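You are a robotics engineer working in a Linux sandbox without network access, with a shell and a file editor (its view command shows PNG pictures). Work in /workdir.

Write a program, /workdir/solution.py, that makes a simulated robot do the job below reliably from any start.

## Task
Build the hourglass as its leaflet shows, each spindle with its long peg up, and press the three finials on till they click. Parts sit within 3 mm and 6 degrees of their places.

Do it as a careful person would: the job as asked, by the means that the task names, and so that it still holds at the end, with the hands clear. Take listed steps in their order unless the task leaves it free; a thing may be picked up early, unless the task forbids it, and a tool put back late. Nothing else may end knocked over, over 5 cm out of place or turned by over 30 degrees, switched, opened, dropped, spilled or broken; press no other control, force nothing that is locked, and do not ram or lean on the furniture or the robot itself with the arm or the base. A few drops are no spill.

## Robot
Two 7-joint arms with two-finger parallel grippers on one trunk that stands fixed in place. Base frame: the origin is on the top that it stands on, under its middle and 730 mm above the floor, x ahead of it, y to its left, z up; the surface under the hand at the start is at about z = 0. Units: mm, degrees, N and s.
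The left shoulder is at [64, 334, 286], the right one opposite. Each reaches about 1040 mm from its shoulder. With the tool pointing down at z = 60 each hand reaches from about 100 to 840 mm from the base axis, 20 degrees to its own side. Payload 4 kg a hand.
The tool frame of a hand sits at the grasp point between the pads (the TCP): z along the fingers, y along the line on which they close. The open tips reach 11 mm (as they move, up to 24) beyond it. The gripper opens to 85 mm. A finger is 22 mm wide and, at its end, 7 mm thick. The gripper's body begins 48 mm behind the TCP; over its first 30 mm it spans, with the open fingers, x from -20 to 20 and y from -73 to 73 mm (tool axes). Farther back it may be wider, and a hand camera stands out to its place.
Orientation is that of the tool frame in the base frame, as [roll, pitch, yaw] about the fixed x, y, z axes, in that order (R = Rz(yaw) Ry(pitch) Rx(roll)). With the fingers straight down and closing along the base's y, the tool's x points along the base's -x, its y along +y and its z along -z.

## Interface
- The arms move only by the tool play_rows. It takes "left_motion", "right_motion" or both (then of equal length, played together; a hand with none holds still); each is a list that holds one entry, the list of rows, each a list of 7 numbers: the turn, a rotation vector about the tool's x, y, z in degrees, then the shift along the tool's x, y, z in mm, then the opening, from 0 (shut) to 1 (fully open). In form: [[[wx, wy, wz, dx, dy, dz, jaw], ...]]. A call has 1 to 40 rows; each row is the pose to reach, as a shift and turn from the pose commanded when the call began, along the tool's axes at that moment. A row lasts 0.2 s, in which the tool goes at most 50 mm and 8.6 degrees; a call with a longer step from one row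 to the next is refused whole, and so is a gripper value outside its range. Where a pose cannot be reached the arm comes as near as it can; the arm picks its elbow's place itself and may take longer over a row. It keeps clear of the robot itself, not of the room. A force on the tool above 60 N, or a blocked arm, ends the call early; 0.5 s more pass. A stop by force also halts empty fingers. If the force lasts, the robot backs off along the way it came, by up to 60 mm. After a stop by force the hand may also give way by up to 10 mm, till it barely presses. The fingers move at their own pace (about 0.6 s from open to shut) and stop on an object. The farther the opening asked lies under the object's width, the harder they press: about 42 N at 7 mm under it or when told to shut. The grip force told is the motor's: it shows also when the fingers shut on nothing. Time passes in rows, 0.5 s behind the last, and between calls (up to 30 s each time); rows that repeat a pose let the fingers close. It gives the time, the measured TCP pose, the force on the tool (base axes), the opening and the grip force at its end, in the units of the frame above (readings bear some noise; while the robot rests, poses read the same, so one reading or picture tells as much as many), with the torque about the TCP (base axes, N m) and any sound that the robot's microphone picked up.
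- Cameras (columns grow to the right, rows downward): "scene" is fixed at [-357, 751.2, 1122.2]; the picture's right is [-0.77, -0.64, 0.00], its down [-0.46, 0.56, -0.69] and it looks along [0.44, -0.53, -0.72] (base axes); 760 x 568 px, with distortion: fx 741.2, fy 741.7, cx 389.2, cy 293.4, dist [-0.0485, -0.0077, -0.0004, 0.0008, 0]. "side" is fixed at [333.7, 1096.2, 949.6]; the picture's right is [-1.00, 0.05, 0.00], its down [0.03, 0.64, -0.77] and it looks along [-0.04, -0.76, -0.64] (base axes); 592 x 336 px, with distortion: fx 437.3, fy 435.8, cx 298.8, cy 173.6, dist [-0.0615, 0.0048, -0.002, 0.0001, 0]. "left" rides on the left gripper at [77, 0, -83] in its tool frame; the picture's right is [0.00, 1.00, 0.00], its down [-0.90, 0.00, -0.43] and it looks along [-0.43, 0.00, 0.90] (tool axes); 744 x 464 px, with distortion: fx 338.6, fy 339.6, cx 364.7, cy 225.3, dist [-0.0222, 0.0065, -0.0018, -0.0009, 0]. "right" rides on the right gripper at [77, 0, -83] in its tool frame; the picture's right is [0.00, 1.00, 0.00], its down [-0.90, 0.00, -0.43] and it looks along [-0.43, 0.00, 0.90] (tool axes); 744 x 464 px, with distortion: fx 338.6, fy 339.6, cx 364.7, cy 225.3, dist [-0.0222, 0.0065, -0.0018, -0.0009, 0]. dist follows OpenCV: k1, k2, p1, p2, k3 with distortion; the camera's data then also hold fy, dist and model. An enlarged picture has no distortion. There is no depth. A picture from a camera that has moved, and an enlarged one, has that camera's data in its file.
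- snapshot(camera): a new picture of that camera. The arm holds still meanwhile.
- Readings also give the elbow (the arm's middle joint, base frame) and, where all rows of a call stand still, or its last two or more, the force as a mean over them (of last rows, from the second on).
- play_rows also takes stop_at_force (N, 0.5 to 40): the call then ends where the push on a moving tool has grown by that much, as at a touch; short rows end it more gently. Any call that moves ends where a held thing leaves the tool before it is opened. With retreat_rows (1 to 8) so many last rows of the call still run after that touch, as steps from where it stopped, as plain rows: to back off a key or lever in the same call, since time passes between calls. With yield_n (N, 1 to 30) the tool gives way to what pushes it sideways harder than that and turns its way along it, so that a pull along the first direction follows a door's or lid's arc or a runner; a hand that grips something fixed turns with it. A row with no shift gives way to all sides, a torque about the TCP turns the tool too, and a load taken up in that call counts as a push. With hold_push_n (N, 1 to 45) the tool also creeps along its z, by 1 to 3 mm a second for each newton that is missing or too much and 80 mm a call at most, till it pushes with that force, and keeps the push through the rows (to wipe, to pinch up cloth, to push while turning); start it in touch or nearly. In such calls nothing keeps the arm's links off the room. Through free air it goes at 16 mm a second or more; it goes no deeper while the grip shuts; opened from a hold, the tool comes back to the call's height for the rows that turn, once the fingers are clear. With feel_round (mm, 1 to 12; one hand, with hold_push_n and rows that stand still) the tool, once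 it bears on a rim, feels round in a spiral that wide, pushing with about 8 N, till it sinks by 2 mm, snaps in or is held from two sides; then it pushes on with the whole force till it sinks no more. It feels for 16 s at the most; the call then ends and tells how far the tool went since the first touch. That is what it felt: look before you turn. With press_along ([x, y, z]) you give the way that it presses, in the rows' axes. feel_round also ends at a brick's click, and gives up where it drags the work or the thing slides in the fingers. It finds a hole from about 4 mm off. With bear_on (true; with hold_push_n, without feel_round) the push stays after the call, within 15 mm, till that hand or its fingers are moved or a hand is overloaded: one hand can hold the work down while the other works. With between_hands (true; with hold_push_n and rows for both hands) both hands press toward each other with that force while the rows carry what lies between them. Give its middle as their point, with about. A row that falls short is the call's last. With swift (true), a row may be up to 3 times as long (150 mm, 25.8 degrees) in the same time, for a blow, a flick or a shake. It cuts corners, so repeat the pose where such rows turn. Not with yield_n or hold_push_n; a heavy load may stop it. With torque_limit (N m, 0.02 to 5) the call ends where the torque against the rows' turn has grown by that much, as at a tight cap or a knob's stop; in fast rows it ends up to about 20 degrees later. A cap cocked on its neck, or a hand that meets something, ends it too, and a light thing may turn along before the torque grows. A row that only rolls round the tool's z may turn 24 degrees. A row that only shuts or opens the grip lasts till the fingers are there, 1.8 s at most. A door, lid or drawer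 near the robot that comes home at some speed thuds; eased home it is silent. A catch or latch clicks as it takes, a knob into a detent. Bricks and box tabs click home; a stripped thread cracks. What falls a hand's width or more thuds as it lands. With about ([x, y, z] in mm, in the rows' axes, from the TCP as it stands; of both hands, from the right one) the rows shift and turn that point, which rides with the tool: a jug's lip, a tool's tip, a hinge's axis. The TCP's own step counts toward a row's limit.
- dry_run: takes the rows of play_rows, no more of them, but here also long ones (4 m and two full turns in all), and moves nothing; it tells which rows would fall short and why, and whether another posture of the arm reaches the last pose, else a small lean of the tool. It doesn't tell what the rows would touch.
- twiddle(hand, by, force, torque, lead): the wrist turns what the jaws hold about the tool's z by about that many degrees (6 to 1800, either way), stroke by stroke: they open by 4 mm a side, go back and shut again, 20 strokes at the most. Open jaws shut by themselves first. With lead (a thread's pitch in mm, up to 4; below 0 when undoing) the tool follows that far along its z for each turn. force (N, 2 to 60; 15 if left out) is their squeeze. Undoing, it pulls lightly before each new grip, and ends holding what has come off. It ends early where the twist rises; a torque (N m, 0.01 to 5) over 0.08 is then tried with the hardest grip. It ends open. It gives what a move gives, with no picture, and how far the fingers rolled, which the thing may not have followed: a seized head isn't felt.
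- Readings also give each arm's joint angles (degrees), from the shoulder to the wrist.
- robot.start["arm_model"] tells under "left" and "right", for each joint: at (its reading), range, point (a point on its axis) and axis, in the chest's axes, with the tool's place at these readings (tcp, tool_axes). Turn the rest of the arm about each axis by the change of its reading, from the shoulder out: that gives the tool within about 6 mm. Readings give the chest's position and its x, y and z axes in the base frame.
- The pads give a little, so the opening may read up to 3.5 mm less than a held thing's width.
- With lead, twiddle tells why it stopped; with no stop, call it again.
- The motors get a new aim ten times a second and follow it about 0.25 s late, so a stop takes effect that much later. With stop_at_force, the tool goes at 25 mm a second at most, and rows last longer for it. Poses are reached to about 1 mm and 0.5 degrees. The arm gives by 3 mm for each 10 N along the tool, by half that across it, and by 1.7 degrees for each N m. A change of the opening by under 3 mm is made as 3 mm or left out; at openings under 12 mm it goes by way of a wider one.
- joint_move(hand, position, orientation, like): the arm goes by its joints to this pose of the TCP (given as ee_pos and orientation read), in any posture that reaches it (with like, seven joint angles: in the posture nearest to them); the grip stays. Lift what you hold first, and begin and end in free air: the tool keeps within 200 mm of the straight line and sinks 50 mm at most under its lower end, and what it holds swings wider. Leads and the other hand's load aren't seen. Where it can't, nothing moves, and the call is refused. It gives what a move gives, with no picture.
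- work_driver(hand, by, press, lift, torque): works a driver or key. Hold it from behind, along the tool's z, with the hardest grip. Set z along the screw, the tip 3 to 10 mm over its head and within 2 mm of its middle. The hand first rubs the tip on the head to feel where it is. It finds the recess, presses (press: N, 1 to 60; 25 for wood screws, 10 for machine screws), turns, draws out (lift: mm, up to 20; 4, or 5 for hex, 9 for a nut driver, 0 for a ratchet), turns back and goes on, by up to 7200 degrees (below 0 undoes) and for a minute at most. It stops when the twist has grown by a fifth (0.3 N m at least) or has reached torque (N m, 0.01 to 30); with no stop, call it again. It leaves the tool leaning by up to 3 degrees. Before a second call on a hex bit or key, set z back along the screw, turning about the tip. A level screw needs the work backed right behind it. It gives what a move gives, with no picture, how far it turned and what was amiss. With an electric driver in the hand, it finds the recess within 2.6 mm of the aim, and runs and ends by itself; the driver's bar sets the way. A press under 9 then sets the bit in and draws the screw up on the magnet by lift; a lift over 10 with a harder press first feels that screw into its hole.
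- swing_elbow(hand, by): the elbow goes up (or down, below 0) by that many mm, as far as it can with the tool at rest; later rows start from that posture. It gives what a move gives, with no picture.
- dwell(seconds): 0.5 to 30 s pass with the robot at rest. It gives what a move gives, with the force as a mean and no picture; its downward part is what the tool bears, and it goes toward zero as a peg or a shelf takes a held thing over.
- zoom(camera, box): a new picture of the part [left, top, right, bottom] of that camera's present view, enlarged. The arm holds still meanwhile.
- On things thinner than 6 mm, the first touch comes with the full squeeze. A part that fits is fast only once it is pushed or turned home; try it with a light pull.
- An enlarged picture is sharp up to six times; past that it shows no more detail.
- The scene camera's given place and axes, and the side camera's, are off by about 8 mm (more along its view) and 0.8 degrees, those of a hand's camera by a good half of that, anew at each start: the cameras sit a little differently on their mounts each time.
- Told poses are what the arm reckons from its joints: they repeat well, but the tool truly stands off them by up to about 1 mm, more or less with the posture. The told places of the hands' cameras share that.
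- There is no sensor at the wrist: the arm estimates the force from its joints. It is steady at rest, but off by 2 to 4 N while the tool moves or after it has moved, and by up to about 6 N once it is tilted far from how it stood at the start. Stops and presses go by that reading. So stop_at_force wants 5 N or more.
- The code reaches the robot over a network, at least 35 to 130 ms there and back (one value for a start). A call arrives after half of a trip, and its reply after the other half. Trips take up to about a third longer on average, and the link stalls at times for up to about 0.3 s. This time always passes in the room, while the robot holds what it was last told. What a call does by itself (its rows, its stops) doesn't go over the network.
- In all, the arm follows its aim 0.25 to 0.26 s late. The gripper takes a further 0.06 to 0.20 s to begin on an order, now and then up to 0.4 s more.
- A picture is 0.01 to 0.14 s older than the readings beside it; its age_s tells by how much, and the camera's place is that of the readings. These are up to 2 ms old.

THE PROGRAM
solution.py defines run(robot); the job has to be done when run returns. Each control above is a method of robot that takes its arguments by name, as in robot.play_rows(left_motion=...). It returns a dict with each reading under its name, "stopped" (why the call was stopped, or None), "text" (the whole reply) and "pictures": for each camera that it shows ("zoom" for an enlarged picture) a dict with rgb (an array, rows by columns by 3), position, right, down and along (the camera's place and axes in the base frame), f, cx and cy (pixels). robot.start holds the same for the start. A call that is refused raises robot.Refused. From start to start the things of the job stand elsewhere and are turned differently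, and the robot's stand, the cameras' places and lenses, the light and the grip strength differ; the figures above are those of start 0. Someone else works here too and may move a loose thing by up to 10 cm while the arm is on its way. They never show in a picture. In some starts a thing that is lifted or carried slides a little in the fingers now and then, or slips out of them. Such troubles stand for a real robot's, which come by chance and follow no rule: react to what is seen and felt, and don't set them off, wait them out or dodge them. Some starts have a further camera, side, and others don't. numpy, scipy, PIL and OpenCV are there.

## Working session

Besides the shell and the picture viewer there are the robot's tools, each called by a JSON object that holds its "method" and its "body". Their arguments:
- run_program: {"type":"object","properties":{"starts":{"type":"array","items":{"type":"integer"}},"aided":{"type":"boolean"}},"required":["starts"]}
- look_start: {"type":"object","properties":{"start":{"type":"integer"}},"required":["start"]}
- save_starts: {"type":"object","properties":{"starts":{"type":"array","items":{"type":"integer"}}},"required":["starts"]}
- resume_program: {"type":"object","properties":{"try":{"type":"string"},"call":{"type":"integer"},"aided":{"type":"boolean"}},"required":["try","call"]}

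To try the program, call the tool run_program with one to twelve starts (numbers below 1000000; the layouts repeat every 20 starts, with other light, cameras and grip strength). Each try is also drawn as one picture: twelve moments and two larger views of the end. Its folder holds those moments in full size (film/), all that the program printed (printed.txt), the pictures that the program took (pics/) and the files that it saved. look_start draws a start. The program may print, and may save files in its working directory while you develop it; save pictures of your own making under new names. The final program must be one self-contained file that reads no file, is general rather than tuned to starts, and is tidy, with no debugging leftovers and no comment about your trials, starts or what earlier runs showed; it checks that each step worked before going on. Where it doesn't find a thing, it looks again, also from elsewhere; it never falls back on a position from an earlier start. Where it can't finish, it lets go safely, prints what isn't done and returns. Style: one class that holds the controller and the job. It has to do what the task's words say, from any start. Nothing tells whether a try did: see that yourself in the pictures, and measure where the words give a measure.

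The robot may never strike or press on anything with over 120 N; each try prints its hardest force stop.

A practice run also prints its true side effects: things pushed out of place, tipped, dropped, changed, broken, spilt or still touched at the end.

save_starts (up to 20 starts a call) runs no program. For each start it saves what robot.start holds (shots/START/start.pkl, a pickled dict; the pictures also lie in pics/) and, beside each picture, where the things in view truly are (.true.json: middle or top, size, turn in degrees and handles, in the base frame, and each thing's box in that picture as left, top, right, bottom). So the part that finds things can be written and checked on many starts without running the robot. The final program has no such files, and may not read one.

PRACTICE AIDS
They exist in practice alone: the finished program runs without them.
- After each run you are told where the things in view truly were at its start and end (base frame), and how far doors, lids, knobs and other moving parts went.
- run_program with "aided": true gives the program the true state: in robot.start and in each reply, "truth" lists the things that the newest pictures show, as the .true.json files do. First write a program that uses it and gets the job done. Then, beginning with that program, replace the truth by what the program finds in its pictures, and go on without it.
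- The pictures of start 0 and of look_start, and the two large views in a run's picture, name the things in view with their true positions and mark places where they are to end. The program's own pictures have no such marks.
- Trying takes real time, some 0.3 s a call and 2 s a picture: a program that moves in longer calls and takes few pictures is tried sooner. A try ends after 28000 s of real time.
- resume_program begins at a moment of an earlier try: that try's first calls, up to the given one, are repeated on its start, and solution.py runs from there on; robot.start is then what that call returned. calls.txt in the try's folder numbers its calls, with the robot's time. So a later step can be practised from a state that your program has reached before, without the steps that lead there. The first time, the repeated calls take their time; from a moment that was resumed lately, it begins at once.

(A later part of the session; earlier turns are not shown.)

```bash
cd /workdir && wc -l src/*.py && cat dev/build.sh && cat src/10_head.py src/15_shapes.py
```

```text
  288 src/10_head.py
  119 src/15_shapes.py
  184 src/20_vision.py
   96 src/22_fit.py
  298 src/30_motion.py
  296 src/40_look.py
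  279 src/50_job.py
   10 src/90_run.py
 1570 total
#!/bin/bash
cd /workdir; cat src/[1-8]*.py "$@" > solution.py
"""Builds the hourglass: cork seat, sand glass, three spindles, top and three finials on the foot.

Lengths are in mm and angles in degrees. A pose is a 4 x 4 matrix in the base frame. Every part is
a solid of revolution; its own z runs along its axis and points up in the finished hourglass.
"""
import contextlib
import functools
import itertools
import re
from types import SimpleNamespace

import cv2
import numpy as np
from scipy.ndimage import gaussian_filter1d
from scipy.spatial import cKDTree
from scipy.spatial.transform import Rotation

HANDS = ('left', 'right')
OTHER = {'left': 'right', 'right': 'left'}
UP = np.array([0.0, 0.0, 1.0])

# The parts. Each has its origin in the middle of its underside; a spindle has it in its middle bead.
HOLE_CIRCLE = 45.0
FOOT_FACE, RECESS_FLOOR, SEAT_FLOOR, TOP_FACE = 22.0, 17.0, 5.0, 16.0
SHOULDER, SHORT_TIP, LONG_TIP, CRADLE_HEIGHT, CRADLE_FLOOR = 70.0, -81.0, 96.0, 21.0, 4.0
DISCS = ('foot', 'top')
COUNTS = {'foot': 1, 'seat': 1, 'glass': 1, 'spindle': 3, 'top': 1, 'finial': 3}
BULK = {  # cylinders that enclose a part: radius, from, to
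    'foot': [(61, 0, 22)],
    'seat': [(19, 0, 14)],
    'glass': [(27, 10, 134), (14, 0, 144)],
    'spindle': [(9, -70, 70), (5, -81, 96)],
    'top': [(61, 0, 16), (14, 16, 32)],
    'finial': [(11, 0, 25)],
}
GRIP = {  # width between the pads, height of the point that they hold, its depth behind the tips, lowest place of a tip
    'seat': (38, 14.5, 10, 6.5), 'glass': (53.5, 112, 18, 0), 'spindle': (17.5, 62, 10, -70), 'top': (27.5, 25, 10, 18.5),
    'finial': (21.5, 12, 10, 2),
}
DEPTH = {'seat': 5, 'glass': 9, 'spindle': 11, 'top': 26, 'finial': 10}  # how far a part sinks in, or onto, its hosts
HOSTS = {'seat': ['foot'], 'glass': ['foot', 'seat'], 'spindle': ['foot'], 'top': ['foot', 'spindle', 'glass'],
         'finial': ['top', 'spindle']}
ATTEMPTS = 20  # actions that one step of the leaflet may take
TILTS = (0, 12, -12, 24, -24, 36, -36, 46, -46)

# The hand in its tool frame, without the fingers, as balls: x, y, z, radius.
HAND_BALLS = [(0, 0, -275, 50), (0, 0, -235, 44), (0, 0, -195, 42), (0, 0, -160, 42), (0, 0, -125, 43),
              (0, 18, -76, 29), (0, -18, -76, 29), (58, 30, -155, 28), (58, 0, -155, 28), (58, -30, -155, 28),
              (80, 0, -99, 24), (-44, 0, -101, 26)]
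JAW_SPAN = 85.0

CAMERA_SLACK = np.array([4, 4, 8, 0.6, 0.6, 0.6, 0.01])  # how far its told place, turn and focal length may be off
SILL = (80, 390, 475)  # how far a window sill may stand out from a wall, and between which heights
STATIONS = [(450, 50), (130, -150), (130, 180), (380, -550), (400, 450), (80, -650), (300, -900), (100, 600), (550, -300)]


# ---------------------------------------------------------------------------------------- geometry

def turn(vector):
    """Rotation matrix, or matrices, of rotation vectors in degrees."""
    return Rotation.from_rotvec(vector, degrees=True).as_matrix()


def pose_of(place=(0, 0, 0), rotation=np.eye(3)):
    pose = np.eye(4)
    pose[:3, :3], pose[:3, 3] = rotation, place
    return pose


def spin(angle):
    """A turn about z, as a pose."""
    return pose_of(rotation=turn([0, 0, angle]))


def shifted(pose, by):
    return pose_of(pose[:3, 3] + by, pose[:3, :3])


def carry_over(pose, points):
    return np.asarray(points, float) @ pose[:3, :3].T + pose[:3, 3]


def unit(vector):
    return vector / np.linalg.norm(vector, axis=-1, keepdims=True)


def axes_from(z, x):
    """The rotation with this z and with its x as near as may be to the given one."""
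    z = unit(np.asarray(z, float))
    y = unit(np.cross(z, x))
    return np.c_[np.cross(y, z), y, z]


def angle_between(a, b):
    return np.degrees(np.arccos(np.clip(unit(a) @ unit(b), -1, 1)))


def gap_between(a, b):
    """Shift and turn from one pose to another, in the axes of the first."""
    step = np.linalg.inv(a) @ b
    return step[:3, 3], Rotation.from_matrix(step[:3, :3]).as_rotvec(degrees=True)


def yaw_of(pose):
    return np.degrees(np.arctan2(pose[1, 0], pose[0, 0]))


def cylinder(name, pose, radius, low, high):
    return name, pose @ pose_of([0, 0, (low + high) / 2]), (0, 0, (high - low) / 2, radius)


def block(name, low, high, pose=np.eye(4)):
    low, high = np.array(low, float), np.array(high, float)
    return name, pose @ pose_of((low + high) / 2), (*np.abs(high - low) / 2, 0)


def distance_to_solid(points, solid):
    """Signed distance of points from an upright cylinder or a block."""
    _, pose, size = solid
    over = np.abs((points - pose[:3, 3]) @ pose[:3, :3]) - size[:3]
    x, y, z = over[..., 0], over[..., 1], over[..., 2]
    flat = np.hypot(np.maximum(x, 0), np.maximum(y, 0)) + np.minimum(np.maximum(x, y), 0) - size[3]
    return np.hypot(np.maximum(flat, 0), np.maximum(z, 0)) + np.minimum(np.maximum(flat, z), 0)


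# -------------------------------------------------------------------------------------- kinematics

def arm_from_model(model, chest):
    """The arm stretched out: the steps from joint to joint, and which way each joint turns."""
    rotation, shift, points, axes = np.eye(3), np.zeros(3), [], []
    for point, axis, reading in zip(np.array(model['point']), unit(np.array(model['axis'])), model['at']):
        points.append(rotation @ point + shift)
        axes.append(rotation @ axis)
        back = turn(-reading * axis)
        shift, rotation = rotation @ (point - back @ point) + shift, rotation @ back
    points = np.array(points + [rotation @ model['tcp'] + shift]) + chest
    return SimpleNamespace(
        steps=np.diff(points, axis=0, prepend=0), signs=np.round(np.sum(axes, axis=1)), limits=np.array(model['range']),
        tool=np.round(rotation @ np.array(model['tool_axes']).T), shoulder=np.r_[points[0, :2], points[1, 2]],
        lengths=np.diff(points[1::2, 2]))


def joint_turns(joint, angles):
    """The joints turn about z and y by turns."""
    i, k = ((0, 1), (2, 0))[joint % 2]
    rotations = np.tile(np.eye(3), (len(angles), 1, 1))
    rotations[:, i, i] = rotations[:, k, k] = np.cos(angles)
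    rotations[:, k, i], rotations[:, i, k] = np.sin(angles), -np.sin(angles)
    return rotations


def forward(arm, postures):
    """Tool poses, joint places and joint axes of a stack of postures."""
    angles = np.radians(np.atleast_2d(postures)) * arm.signs
    rotation, place, places, axes = np.tile(np.eye(3), (len(angles), 1, 1)), 0, [], []
    for joint in range(7):
        place = place + rotation @ arm.steps[joint]
        places.append(place)
        axes.append(rotation[:, :, 2 - joint % 2] * arm.signs[joint])
        rotation = rotation @ joint_turns(joint, angles[:, joint])
    tools = np.tile(np.eye(4), (len(angles), 1, 1))
    tools[:, :3, :3], tools[:, :3, 3] = rotation @ arm.tool, place + rotation @ arm.steps[7]
    return tools, np.stack(places, 1), np.stack(axes, 1)


def follow(arm, postures, goals, rounds=5):
    """The nearest postures that put the tool at the goals, and whether they get there."""
    for _ in range(rounds):
        tools, places, axes = forward(arm, postures)
        twist = Rotation.from_matrix(goals[:, :3, :3] @ tools[:, :3, :3].transpose(0, 2, 1)).as_rotvec()
        miss = np.c_[goals[:, :3, 3] - tools[:, :3, 3], 300 * twist]
        effect = np.concatenate([np.cross(axes, tools[:, None, :3, 3] - places), 300 * axes], 2)
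        pull = np.linalg.solve(effect.transpose(0, 2, 1) @ effect + 25 * np.eye(6), miss[..., None])
        postures = postures + np.clip(np.degrees(effect @ pull)[..., 0], -20, 20)
    return postures, np.linalg.norm(miss, axis=1) < 1


def rough_postures(arm, goals, swings=np.arange(-80, 81, 20)):
    """Postures for each goal with the elbow swung round, and the index of the goal of each."""
    upper, fore, hand = arm.lengths
    reach = goals[:, :3, 3] - hand * goals[:, :3, 2] - arm.shoulder
    span = np.linalg.norm(reach, axis=1)
    within = np.flatnonzero((span > upper - fore + 1) & (span < upper + fore - 1))
    grid = np.meshgrid(within, np.radians(swings), [1, -1], [1, -1], indexing='ij')
    index, swing, lean, cock = (values.ravel() for values in grid)
    along, span = unit(reach[index]), span[index, None]
    side = unit(np.cross(UP, along) + 1e-9)
    out = np.cross(along, side) * np.cos(swing)[:, None] + side * np.sin(swing)[:, None]
    ahead = (upper ** 2 - fore ** 2 + span ** 2) / (2 * span)
    elbow = along * ahead + out * np.sqrt(upper ** 2 - ahead ** 2)
    rotation, angles = np.tile(np.eye(3), (len(index), 1, 1)), []
    for link, sign in ((elbow, lean), (along * span - elbow, 1), (goals[index, :3, 2], cock)):
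        x, y, z = np.einsum('nji,nj->in', rotation, unit(link))
        angles += [np.arctan2(sign * y, sign * x), sign * np.arccos(np.clip(z, -1, 1))]
        rotation = rotation @ joint_turns(0, angles[-2]) @ joint_turns(1, angles[-1])
    rest = rotation.transpose(0, 2, 1) @ goals[index, :3, :3] @ arm.tool.T
    angles.append(np.arctan2(rest[:, 1, 0], rest[:, 0, 0]))
    return np.degrees(np.stack(angles, 1)) * arm.signs, index


def joint_room(arm, postures):
    """How far each joint is from its nearer end."""
    return np.minimum(postures - arm.limits[:, 0], arm.limits[:, 1] - postures)


def awkwardness(arm, postures):
    """The cost of being near a joint's end, or near a stretched elbow or wrist."""
    ends = np.maximum([25, 15, 25, 12, 25, 15, 25] - joint_room(arm, postures), 0).sum(1)
    return 2 * ends + np.maximum(25 - np.abs(postures[:, 5]), 0) + 2 * np.maximum(25 - postures[:, 3], 0)


def tip_reach(opening):
    """How far the finger tips stand beyond the TCP: they swing on 57 mm links."""
    return np.sqrt(57 ** 2 - (opening / 2 - 7) ** 2) - 32.8


def hand_balls(opening, load=None):
    """The hand as balls in the tool frame, and which of them are finger tips or the held part."""
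    half, tip = opening / 2, tip_reach(opening)
    links = [(0, side * y, z, radius) for side in (1, -1) for y, z, radius in
             ((51 + half / 6, -75, 21), (half + 26, tip - 52, 19), (half + 9, tip - 44, 17))]
    tips = [(x, side * (half + 6.5), tip - back, 8) for side in (1, -1) for x in (5, -5) for back in (7, 18, 29)]
    if load is not None:
        tips += [(*carry_over(load.pose, ball[:3]), ball[3]) for ball in part_balls(load.kind)]
    balls = np.array(HAND_BALLS + links + tips, float)
    return balls, np.arange(len(balls)) >= len(balls) - len(tips)


def finger_blocks(tool, opening):
    """The fingers as blocks, to tell what they hide."""
    half, tip = opening / 2, tip_reach(opening)
    return [block('finger', [-width, side * (half + near), tip - far], [width, side * (half + out), tip - back], tool)
            for side in (1, -1) for width, near, out, back, far in ((11.5, 0.3, 14, -1, 40), (19, 0, 45, 38, 90))]


def centre_of(kind, pose):
    return carry_over(pose, [0, 0, np.mean(BULK[kind][0][1:])])


def overlapping(*parts):
    """Whether two parts would take up the same room."""
    return any(distance_to_solid(centre_of(one.kind, one.pose), cylinder('', two.pose, *BULK[two.kind][0])) < 5
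               for one, two in itertools.permutations(parts))


def part_balls(kind):
    radius, low, high = BULK[kind][0]
    if kind == 'top':
        return [(*turn([0, 0, angle]) @ [47, 0, 7], 16) for angle in range(0, 360, 30)]
    low, high = (SHORT_TIP, LONG_TIP) if kind == 'spindle' else (low, high)
    count = int(np.ceil((high - low) / radius / 1.5))
    return [(0, 0, z, radius + 1) for z in np.linspace(low, high, 2 * count + 1)[1::2]]


def lowest_tip(tool, width):
    """The height of the lowest corner of the finger tips."""
    corners = [[x, y, tip_reach(width)] for x in (-11, 11) for y in (-width / 2 - 7, width / 2 + 7)]
    return carry_over(tool, corners)[:, 2].min()


def grasp_on(kind, tilt):
    """The tool's pose on a part. At tilt 0 it comes from the upper end; it tilts about the closing line."""
    width, height, depth, lowest = GRIP[kind]
    if kind == 'spindle' and abs(tilt) == 90:
        height = -7.5
    rotation = np.diag([1.0, -1, -1]) @ turn([0, tilt, 0])
    tool = pose_of(height * UP - rotation[:, 2] * (tip_reach(width) - depth), rotation)
    return shifted(tool, UP * max(lowest - lowest_tip(tool, width), 0)) if abs(tilt) <= 90 else tool


def aligned(kind, pose, like):
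    """A part's pose, turned about its axis as near to another as its symmetry allows."""
    if kind in DISCS:
        return max((pose @ spin(angle) for angle in (0, 120, 240)), key=lambda turned: turned[:3, 0] @ like[:3, 0])
    return pose_of(pose[:3, 3], axes_from(pose[:3, 2], like[:3, 0]))


def aligned_grasp(rest, roll, load):
    """The tool's pose with which a held part takes a rest, with the closing line level."""
    across = np.linalg.inv(load.pose)[:3, 1]
    return rest @ spin(roll + 90 - np.degrees(np.arctan2(across[1], across[0]))) @ np.linalg.inv(load.pose)


def gaps_to_balls(centres, radii, others, other_radii):
    """The least gap between each set of balls and some further balls."""
    squares = (centres ** 2).sum(2)[..., None] + (others ** 2).sum(1) - 2 * centres @ others.T
    return (np.sqrt(np.maximum(squares, 0)) - radii[:, None] - other_radii).min((1, 2))



# -------------------------------------------------------------------------------------------- shapes

def mirrored(half, about):
    return [(radius, 2 * about - height) for radius, height in reversed(half)] + half


TURNING = [(9, 0.7), (8.1, 2.8), (6.6, 4.5), (6.7, 5.3), (7.9, 9.2), (8.6, 13.8), (8.2, 19.1), (6.7, 27.7), (5.6, 34.4),
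           (5.3, 41.5), (5.8, 43.7), (7.4, 45.3), (8.4, 47), (8.4, 48.6), (7.6, 50.2), (6.1, 51.6), (9, 53.7), (9, 69.8),
           (5, 69.8)]
BULB = [(3.4, 72.1), (8.4, 77.6), (14.7, 84.2), (20.7, 93.5), (25.5, 104.3), (26.9, 112), (25.7, 120.1), (22.2, 127.3),
        (14, 133.7), (13.8, 143), (12.9, 144), (0, 144)]
MOULDING = [(60.6, -14), (61.2, -11), (60.7, -8.2), (59.7, -6.6), (58.1, -5.4), (59.2, -2.4), (57.6, 0)]
PROFILES = {  # radius and height, from the middle of the underside round to the middle of the upper side
    'foot': [(0, 4), (56.3, 4.2), (59.1, 5.9), *np.add(MOULDING, [0, FOOT_FACE]), (20.1, 22), (19.1, 21), (19.1, 17.1), (0, 17)],
    'top': [(0, 0), (58, 0), *np.add(MOULDING, [0, TOP_FACE]), (20, 16), (13.7, 18), (13.8, 27), (12.5, 30.8), (0, 32)],
    'seat': [(0, 0), (17.8, 0), (18.8, 0.8), (18.9, 14), (15.4, 14), (14.4, 12.9), (14.5, 5), (0, 5)],
    'glass': mirrored(BULB, 72),
    'sand': [(0, 9.5), (12.2, 9.5), (21.2, 17.5), (24.2, 23.4), (25.7, 32.3), (0, 44.6)],
    'spindle': [(0, -81), (3.6, -81), (4.9, -79.9), *mirrored(TURNING, 0), (4.9, 94.4), (3.4, 95.7), (0, 95.7)],
    'finial': [(0, 0), (10, 0), (10.7, 0.5), (10.9, 9.1), (8.7, 10.5), (9.7, 13), (10.2, 16), (9.3, 19.8), (7.2, 22.9),
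               (3.6, 24.8), (0, 25)],
    'blind hole': [(7, 22), (5.95, 22), (5.05, 21.1)],
    'through hole': [(7, 16), (5.45, 16), (5.45, 15)],
}
HOLES = [spin(angle) @ pose_of([HOLE_CIRCLE, 0, 0]) for angle in (0, 120, 240)]
DETAILS = {'foot': [('blind hole', hole) for hole in HOLES], 'top': [('through hole', hole) for hole in HOLES],
           'glass': [('sand', np.eye(4))]}
OPAQUE = {'glass': 'sand'}
LEAFLET = [  # the steps in their order: a kind of part and its place on the foot
    ('seat', pose_of(UP * RECESS_FLOOR)),
    ('glass', pose_of(UP * (RECESS_FLOOR + SEAT_FLOOR))),
    *(('spindle', shifted(hole, UP * (FOOT_FACE + SHOULDER))) for hole in HOLES),
    ('top', pose_of(UP * (FOOT_FACE + 2 * SHOULDER))),
    *(('finial', shifted(hole, UP * (FOOT_FACE + 2 * SHOULDER + TOP_FACE))) for hole in HOLES),
]

SHADES = {  # least and greatest warmth, rosiness and lightness against the table
    'foot': ((0.08, 0.03, -1.3), (0.85, 0.35, 0.4)), 'top': ((0.08, 0.03, -1.3), (0.85, 0.35, 0.4)),
    'seat': ((0.35, -0.2, -0.8), (1.1, -0.01, 0.4)), 'finial': ((0.45, -0.1, -1), (1.4, 0.15, 0.4)),
    'spindle': ((0.12, -0.25, -0.25), (0.65, -0.03, 1.5)), 'glass': ((-1, -0.15, -0.6), (-0.08, 0.15, 1)),
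}
LEAST_SHARE = {'foot': 0.42, 'top': 0.42, 'seat': 0.48, 'glass': 0.35, 'spindle': 0.5, 'finial': 0.52}
GOOD_SHARE = {'top': 0.65, 'seat': 0.65, 'glass': 0.5, 'spindle': 0.65, 'finial': 0.7}
RESTS = {  # how a part may lie on the table: the height of its origin and its tilt, the usual way first
    'foot': [(0, 0)], 'top': [(0, 0)], 'seat': [(0, 0), (14, 180), (19, 90)], 'glass': [(0, 0), (27, 90)],
    'spindle': [(CRADLE_HEIGHT, 90), (9, 90)], 'finial': [(0, 0), (11, 90)],
}


def at_rest(kind, pose):
    """A pose set exactly to the rest that it is close to, if there is one."""
    axis, centre = pose[:3, 2], centre_of(kind, pose)
    for height, tilt in RESTS[kind]:
        rotation = axes_from(turn([0, 0, np.degrees(np.arctan2(axis[1], axis[0]))]) @ turn([0, tilt, 0]) @ UP, pose[:3, 0])
        rest = pose_of(UP * height, rotation)
        step = centre - centre_of(kind, rest)
        if abs(step[2]) < 3.5 and angle_between(axis, rotation[:, 2]) < 200 / np.ptp(BULK[kind][0][1:] + (2 * BULK[kind][0][0],)):
            return shifted(rest, step * [1, 1, 0])
    return pose


def look_alikes(kind, pose):
    """What a part that was seen from afar may really be."""
    if kind == 'spindle':
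        return [(kind, pose), (kind, pose @ pose_of(UP * (SHORT_TIP + LONG_TIP), turn([180, 0, 0])))]
    return [(other, pose) for other in (DISCS if kind in DISCS else [kind])]


@functools.cache
def rings_of(shape):
    corners = cv2.convexHull(np.array(PROFILES[shape], np.float32))[:, 0]
    return np.concatenate([turn([[0, 0, angle] for angle in range(0, 360, 15)]) @ [radius, 0, height] for radius, height in corners])


@functools.cache
def surface_of(shape):
    """Samples of a profile's sides, samples of its rims, and a map of what lies inside it."""
    profile = np.array(PROFILES[shape], float)
    steps = np.diff(profile, axis=0)
    normals, spacing = unit(steps[:, ::-1] * [1, -1]), 0.8 + profile[:, 0].max() / 35
    sides = [(*start + step * share, *normal) for start, step, normal in zip(profile, steps, normals) if normal[0]
             for share in np.linspace(0, 1, 2 * int(np.ceil(np.linalg.norm(step) / spacing)) + 1)[1::2]]
    rims = [(*corner, angle, *before, *after) for corner, before, after in zip(profile[1:], normals, normals[1:])
            for angle in np.linspace(0, 2 * np.pi, int(2 * np.pi * corner[0] / spacing), endpoint=False)]
    inside = cv2.fillPoly(np.zeros((1000, 260), np.uint8), [np.round((profile + [0, 100]) * 4).astype(np.int32)], 1)
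    return np.array(sides).T, np.array(rims).T, inside > 0


def within(shape, pose, points):
    x, y, z = np.moveaxis((points - pose[:3, 3]) @ pose[:3, :3], -1, 0)
    return surface_of(shape)[2][np.clip(4 * z + 400.5, 0, 999).astype(int), np.minimum(4 * np.hypot(x, y) + 0.5, 259).astype(int)]


def edges_of(shape, pose, eye):
    """Points on the outlines and creases that a shape turns to an eye, and the way across each."""
    sides, rims, _ = surface_of(shape)
    eye = (eye - pose[:3, 3]) @ pose[:3, :3]
    bearing, reach = np.arctan2(eye[1], eye[0]), np.hypot(eye[0], eye[1]) + 1e-6

    def ring(radius, height, angle):
        return np.c_[radius * np.cos(angle), radius * np.sin(angle), height]

    radius, height, out, up = sides
    cosine = (radius - up / out * (eye[2] - height)) / reach
    radius, height, out, up, cosine = np.tile(np.vstack([sides, cosine])[:, np.abs(cosine) < 1], 2)
    angle = bearing + np.arccos(cosine) * np.repeat([1, -1], len(cosine) // 2)
    points, across = ring(radius, height, angle), ring(out, up, angle)
    radius, height, angle, *normals = rims
    first, second = (out * (reach * np.cos(angle - bearing) - radius) + up * (eye[2] - height) > 0
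                     for out, up in (normals[:2], normals[2:]))
    sharp = normals[0] * normals[2] + normals[1] * normals[3] < 0.77
    corners, outward = ring(radius, height, angle), ring(normals[0] + normals[2], normals[1] + normals[3], angle)
    square = unit(np.cross(ring(1, 0 * angle, angle + np.pi / 2), eye - corners))
    square *= np.sign((square * outward).sum(1, keepdims=True) + 1e-9)
    shown = (first != second) | (first & sharp)
    points, across, outward = np.r_[points, corners[shown]], np.r_[across, square[shown]], np.r_[across, unit(outward[shown])]
    return carry_over(pose, points), across @ pose[:3, :3].T, outward @ pose[:3, :3].T
```

```bash
cd /workdir && cat src/30_motion.py
```

```text
class HourglassBuilder:
    """Finds the parts, moves the arms and puts the hourglass together.

    A move or a check that fails raises RuntimeError; the step is then taken up again from where things stand.
    """

    def __init__(self, robot):
        self.robot = robot
        self.state = dict(robot.start)
        chest = np.array(self.state['chest position'])
        self.arms = {hand: arm_from_model(self.state['arm_model'][hand], chest) for hand in HANDS}
        self.jaw = dict.fromkeys(HANDS, JAW_SPAN)
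        self.load = dict.fromkeys(HANDS)
        self.parts, self.serial = [], itertools.count(1)
        self.last_seen, self.clicks, self.vain_searches, self.foot_confirmed = {}, 0, 0, False
        self.room, self.cradle, self.cloud, self.clutter = [], [], np.zeros((0, 3)), None
        self.mount = {hand: np.linalg.inv(self.tool(hand)) @ camera_pose(robot.start['pictures'][hand]) for hand in HANDS}
        self.correction = {}
        self.random = np.random.default_rng(0)

    # ------------------------------------------------------------------------------------ readings

    def call(self, control, **arguments):
        """Calls a control of the robot, keeps its readings, and notices clicks and lost parts."""
        reply = getattr(self.robot, control)(**arguments)
        self.state.update(reply)
        self.clicks += bool(re.search('heard:.*(snap|click)', reply['text']))
        for hand, load in self.load.items():
            if load and (self.width(hand) < 4 or f'({hand} hand): the held thing left' in (reply['stopped'] or '')):
                self.load[hand], load.part.pose = None, self.tool(hand) @ load.pose
                self.strike_off(load.part)
                raise RuntimeError(f'the {load.kind} has slipped out of the {hand} hand')
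        return reply

    def tool(self, hand):
        rotation = Rotation.from_euler('xyz', self.state[hand + '_orientation'], degrees=True).as_matrix()
        return pose_of(self.state[hand + '_ee_pos'], rotation)

    def posture(self, hand):
        return np.array(self.state[hand + '_joint angles'])

    def width(self, hand):
        return self.state[hand + '_width']

    # --------------------------------------------------------------------------------- bookkeeping

    def note(self, kind, pose):
        """Enters a part. It gets a place when it is built in."""
        part = SimpleNamespace(kind=kind, name=f'{kind} {next(self.serial)}', pose=pose, place=None, clicked=False, misses=[])
        self.parts.append(part)
        if kind == 'foot':
            part.place = np.eye(4)
        if kind == 'spindle' and abs(pose[2, 3] - CRADLE_HEIGHT) < 1e-3:
            self.cradle.append(block('cradle', [-25, -68, 0], [25, 68, 17],
                                     pose_of(pose[:3, 3] * [1, 1, 0], axes_from(UP, np.cross(pose[:3, 2], UP)))))
        return part

    def strike_off(self, part):
        self.parts = [other for other in self.parts if other is not part]
        self.last_seen[part.kind] = centre_of(part.kind, part.pose)

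    def missing(self):
        return [kind for kind, count in COUNTS.items() if sum(part.kind == kind for part in self.parts) < count]

    def built(self):
        return [part for part in self.parts if part.place is not None]

    def part_at(self, place):
        return next((part for part in self.built() if np.allclose(part.place, place)), None)

    def foot(self):
        return self.part_at(np.eye(4))

    def move_assembly(self, pose):
        for part in self.built():
            part.pose = pose @ part.place

    # ------------------------------------------------------------------------------- keeping clear

    def trunk(self):
        """The parts of the robot that don't move: the camera stand and the base of each arm."""
        pole = pose_of([10, 0, 85], turn([0, -14, 0]))
        solids = [cylinder('stand', np.eye(4), 50, 0, 70), block('stand', [-105, -28, 55], [86, 28, 102]),
                  cylinder('stand', pole, 26, 0, 650), cylinder('stand', pole, 110, 650, 950)]
        for hand, arm in self.arms.items():
            solids += [cylinder(hand, pose_of(arm.shoulder), *bulk) for bulk in ((50, -286, -70), (64, -70, 50))]
        return solids

    def solids(self):
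        """Everything that stands still, as cylinders and blocks."""
        held = [load.part.name for load in self.load.values() if load]
        parts = [cylinder(part.name, part.pose, *bulk) for part in self.parts if part.name not in held
                 for bulk in BULK[part.kind]]
        return [block('table', [-2000, -2000, -100], [2000, 2000, 0])] + self.trunk() + parts + self.cradle + self.room

    def balls(self, hand, postures, opening, load):
        """The moving part of an arm as balls: centres, radii, and which of them are finger tips or the held part."""
        tools, places, _ = forward(self.arms[hand], postures)
        shoulder, elbow, wrist = places[:, 1, None], places[:, 3, None], places[:, 5, None]
        links = np.concatenate([shoulder + (elbow - shoulder) * np.linspace(0.3, 1, 6)[:, None],
                                elbow + (wrist - elbow) * np.linspace(0.2, 1, 5)[:, None]], 1)
        local, tips = hand_balls(opening or (GRIP[load.kind][0] if load else 0), load)
        centres = np.concatenate([links, local[:, :3] @ tools[:, :3, :3].transpose(0, 2, 1) + tools[:, None, :3, 3]], 1)
        radii = np.r_[50, 50, 50, 52, 56, 58, 54, 48, 44, 48, 52, local[:, 3]]
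        return centres, radii, np.r_[np.zeros(links.shape[1], bool), tips]

    def arm_now(self, hand):
        centres, radii, _ = self.balls(hand, self.posture(hand), self.jaw[hand], self.load[hand])
        return centres[0], radii

    def clearance(self, hand, postures, opening, load, touch=(), other=None):
        """The least gap for each posture. Tips may touch the things named; other: balls of the other arm."""
        centres, radii, tips = self.balls(hand, postures, opening, load)
        least = np.full(len(centres), 200.0)
        for solid in self.solids():
            if not (load and solid[0] == load.part.name):
                some = ~tips if solid[0] in touch else slice(8 if solid[0] == hand else 0, None)
                least = np.minimum(least, (distance_to_solid(centres[:, some], solid) - radii[some]).min(1))
        if self.clutter:
            least = np.minimum(least, (self.clutter.query(centres, distance_upper_bound=120)[0] - radii).min(1) - 8)
        own = np.linalg.norm(centres[:, 12:, None] - centres[:, None, :3], axis=3) - radii[12:, None] - radii[:3]
        least = np.minimum(least, own.min((1, 2)))
        if other is not None:
            least = np.minimum(least, gaps_to_balls(centres, radii, *other))
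        return least

    # ------------------------------------------------------------------------------------ planning

    def plan(self, hand, strokes, opening, load=None, touch=(), costs=0.0, other=None, least=3.0):
        """Chooses among strokes, each a list of tool poses, and finds the postures for it.

        Returns None if no stroke is both within reach and clear.
        """
        if not len(strokes):
            return None
        arm, strokes = self.arms[hand], np.array(strokes)
        postures, index = rough_postures(arm, strokes[:, -1])
        keep = joint_room(arm, postures).min(1) > -5
        postures, index = postures[keep], index[keep]
        track, cost = np.zeros((len(index), 0, 7)), (costs + np.zeros(len(strokes)))[index]
        for step in reversed(range(strokes.shape[1])):
            if not len(index):
                return None
            postures, arrived = follow(arm, postures, strokes[index, step])
            track = np.concatenate([postures[:, None], track], 1)
            keep = arrived & (joint_room(arm, postures) > [8, 5, 8, 3, 8, 5, 8]).all(1)
            postures, index, track, cost = postures[keep], index[keep], track[keep], cost[keep]
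        if not len(index):
            return None
        cost = cost + np.max([awkwardness(arm, track[:, step]) for step in range(track.shape[1])], 0)
        cost += np.abs(track[:, 0] - self.posture(hand)) @ [0.12, 0.12, 0.12, 0.05, 0.08, 0.08, 0.04]
        cost += np.maximum(620 - forward(arm, track[:, -1])[1][:, 3, 2], 0) / 8
        best = None
        for batch in np.array_split(np.argsort(cost), 1 + len(cost) // 150):
            if best and best.cost < cost[batch[0]]:
                break
            gaps = self.clearance(hand, track[batch].reshape(-1, 7), opening, load, touch, other).reshape(len(batch), -1)
            total = cost[batch] + 2.5 * np.maximum(30 - gaps.min(1), 0) + 2 * np.maximum(30 - gaps[:, 0], 0)
            total[(gaps.min(1) < least) | (gaps[:, 0] < least + 6)] = np.inf
            pick = np.argmin(total)
            if total[pick] < (best.cost if best else np.inf):
                chosen = batch[pick]
                best = SimpleNamespace(hand=hand, cost=total[pick], poses=strokes[index[chosen]], track=track[chosen],
                                       opening=opening, load=load)
        return best

    def detours(self, hand, start, goal, trees):
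        """Stacks of postures to go round by: straight above the way, then ever farther off it and off the ways found."""
        arm = self.arms[hand]
        line = np.tile(np.linspace(start, goal, 5), (5, 1))
        raised = forward(arm, line)[0]
        raised[:, 2, 3] += np.repeat([30, 60, 100, 150, 220], 5)
        postures, arrived = follow(arm, line, raised, 8)
        yield postures[arrived]
        for spread in (8, 15, 25, 40, 60):
            yield start + (goal - start) * self.random.uniform(0, 1, (120, 1)) + self.random.normal(0, spread, (120, 7))
            reached = [way[-1] for way in min(trees, key=len)]
            yield self.random.choice(reached, 120) + self.random.normal(0, spread / 2, (120, 7))

    def route(self, hand, goal, margin):
        """Postures that lead to the goal along clear straight lines in joint space, or None."""
        arm, start, other = self.arms[hand], self.posture(hand), self.arm_now(OTHER[hand])

        def gaps(postures):
            return self.clearance(hand, postures, self.jaw[hand], self.load[hand], other=other)

        ends = np.array([start, goal])
        at_ends = gaps(ends)

        def clear(a, b):
            line = np.linspace(a, b, 2 + int(np.abs(b - a) @ [1, 1, 0.8, 0.8, 0.5, 0.5, 0.2] / 3))
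            wanted = np.minimum(margin, (at_ends - 3 + np.abs(line[:, None] - ends).max(2) * margin / 50).min(1))
            return all((gaps(line[some]) >= wanted[some]).all() for some in (slice(None, None, 6), slice(None)))

        def length(*way):
            return np.linalg.norm(np.diff(way, axis=0) * [1, 1, 1, 1, 0.7, 0.7, 0.3], axis=1).sum()

        def reach(tree, via):
            nearest = sorted(tree[1:], key=lambda way: length(way[-1], via))[:2]
            return next((way + [via] for way in tree[:1] + nearest if clear(way[-1], via)), None)

        if clear(start, goal):
            return [goal]
        trees = [[start]], [[goal]]
        for vias in self.detours(hand, start, goal, trees):
            vias = vias[joint_room(arm, vias).min(1) > 6]
            for via in sorted(vias[gaps(vias) > margin + 5], key=lambda via: length(start, via, goal))[:25] if len(vias) else []:
                leaving, arriving = (reach(tree, via) for tree in trees)
                if leaving and arriving:
                    return leaving[1:] + arriving[-2::-1]
                for tree, way in zip(trees, (leaving, arriving)):
                    tree += [way] if way else []
        return None

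    # -------------------------------------------------------------------------------------- moving

    def hop(self, hand, goal, depth=0):
        """A straight move in joint space, in pieces so short that the tool hardly leaves its chord."""
        start = self.posture(hand)
        tools = forward(self.arms[hand], np.linspace(start, goal, 11))[0]
        places = tools[:, :3, 3]
        bulge = np.linalg.norm(places - np.linspace(places[0], places[-1], 11), axis=1).max()
        if depth > 3 or (bulge < 90 and places[:, 2].min() > places[[0, -1], 2].min() - 30):
            angles = Rotation.from_matrix(tools[-1, :3, :3]).as_euler('xyz', degrees=True)
            with contextlib.suppress(self.robot.Refused):
                reply = self.call('joint_move', hand=hand, position=places[-1].tolist(), orientation=angles.tolist(),
                                  like=goal.tolist())
                if reply['stopped']:
                    raise RuntimeError(f'the {hand} arm was {reply["stopped"]}')
                return
            if depth > 2:
                raise RuntimeError(f'the {hand} arm refuses its way')
        self.hop(hand, (start + goal) / 2, depth + 1)
        self.hop(hand, goal, depth + 1)

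    def swept_by(self, plan):
        centres, radii, _ = self.balls(plan.hand, plan.track, plan.opening, plan.load)
        return centres.reshape(-1, 3), np.tile(radii, len(centres))

    def in_the_way(self, plan):
        """Whether the other arm stands in the way of a planned stroke."""
        centres, radii = self.arm_now(OTHER[plan.hand])
        return gaps_to_balls(centres[None], radii, *self.swept_by(plan))[0] < 45

    def park(self, hand, keep_off=None):
        """Raises an arm to a resting place on its own side."""
        side = np.sign(self.arms[hand].shoulder[1])
        spots = list(itertools.product((150, 240, 330, 440), side * np.array([100, 200, 300, 430, 580]), (400, 520, 640)))
        poses = [[pose_of(spot, axes_from(-UP, x))] for spot in spots for x in ([1, 0, 0], [0, 1, 0], [0, -1, 0])]
        costs = np.repeat([abs(abs(y) - 430) / 10 for _, y, _ in spots], 3)
        other = self.arm_now(OTHER[hand])
        if keep_off is not None:
            other = np.r_[other[0], keep_off[0]], np.r_[other[1], keep_off[1] + 25]
        plan = self.plan(hand, poses, self.jaw[hand], self.load[hand], costs=costs, other=other, least=10)
        if not plan:
            raise RuntimeError(f'there is no resting place for the {hand} arm')
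        self.travel(plan, make_room=False)

    def travel(self, plan, make_room=True):
        """Brings an arm to the start of a planned stroke; the other arm makes room."""
        hand = plan.hand
        if make_room and self.in_the_way(plan):
            self.park(OTHER[hand], self.swept_by(plan))
        way = self.route(hand, plan.track[0], 25)
        if not way and make_room:
            sweep = np.r_[np.linspace(self.posture(hand), plan.track[0], 6), plan.track]
            self.park(OTHER[hand], self.swept_by(SimpleNamespace(**vars(plan) | {'track': sweep})))
            way = self.route(hand, plan.track[0], 25)
        way = way or self.route(hand, plan.track[0], 12)
        if not way:
            raise RuntimeError(f'there is no clear way for the {hand} arm')
        for posture in way:
            self.hop(hand, posture)

    def slide(self, hand, goal=None, pace=30.0, opening=None, wait=0, **options):
        """Moves the tool along a straight line, by pace mm a row, and sets the fingers."""
        if opening is not None:
            self.jaw[hand] = opening
        shift, twist = np.zeros((2, 3)) if goal is None else gap_between(self.tool(hand), goal)
        count = int(np.clip(np.ceil(max(np.linalg.norm(shift) / pace, np.linalg.norm(twist) / 6)), 1, 40 - wait))
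        shares = np.minimum(np.arange(1, count + wait + 1) / count, 1)
        rows = [[*(twist * share).tolist(), *(shift * share).tolist(), self.jaw[hand] / JAW_SPAN] for share in shares]
        return self.call('play_rows', **{hand + '_motion': [rows]}, **options)

    def rise(self, hand, by):
        self.slide(hand, shifted(self.tool(hand), UP * by), pace=15)

    def lower(self, hand, goal, above, beyond=0.0):
        """Lines the tool up above a goal and lowers it till it is there or touches. Returns the height left."""
        for pose, pace in ((shifted(goal, UP * above), 5), (shifted(goal, UP * above), 5), (shifted(goal, -UP * beyond), 3)):
            if self.slide(hand, pose, pace, stop_at_force=10)['stopped']:
                break
        return self.tool(hand)[2, 3] - goal[2, 3]

    def bear_down(self, hand, push, goal=None, **options):
        down = self.tool(hand)[:3, :3].T @ -UP
        self.slide(hand, goal, wait=4, hold_push_n=push, press_along=down.tolist(), **options)
```

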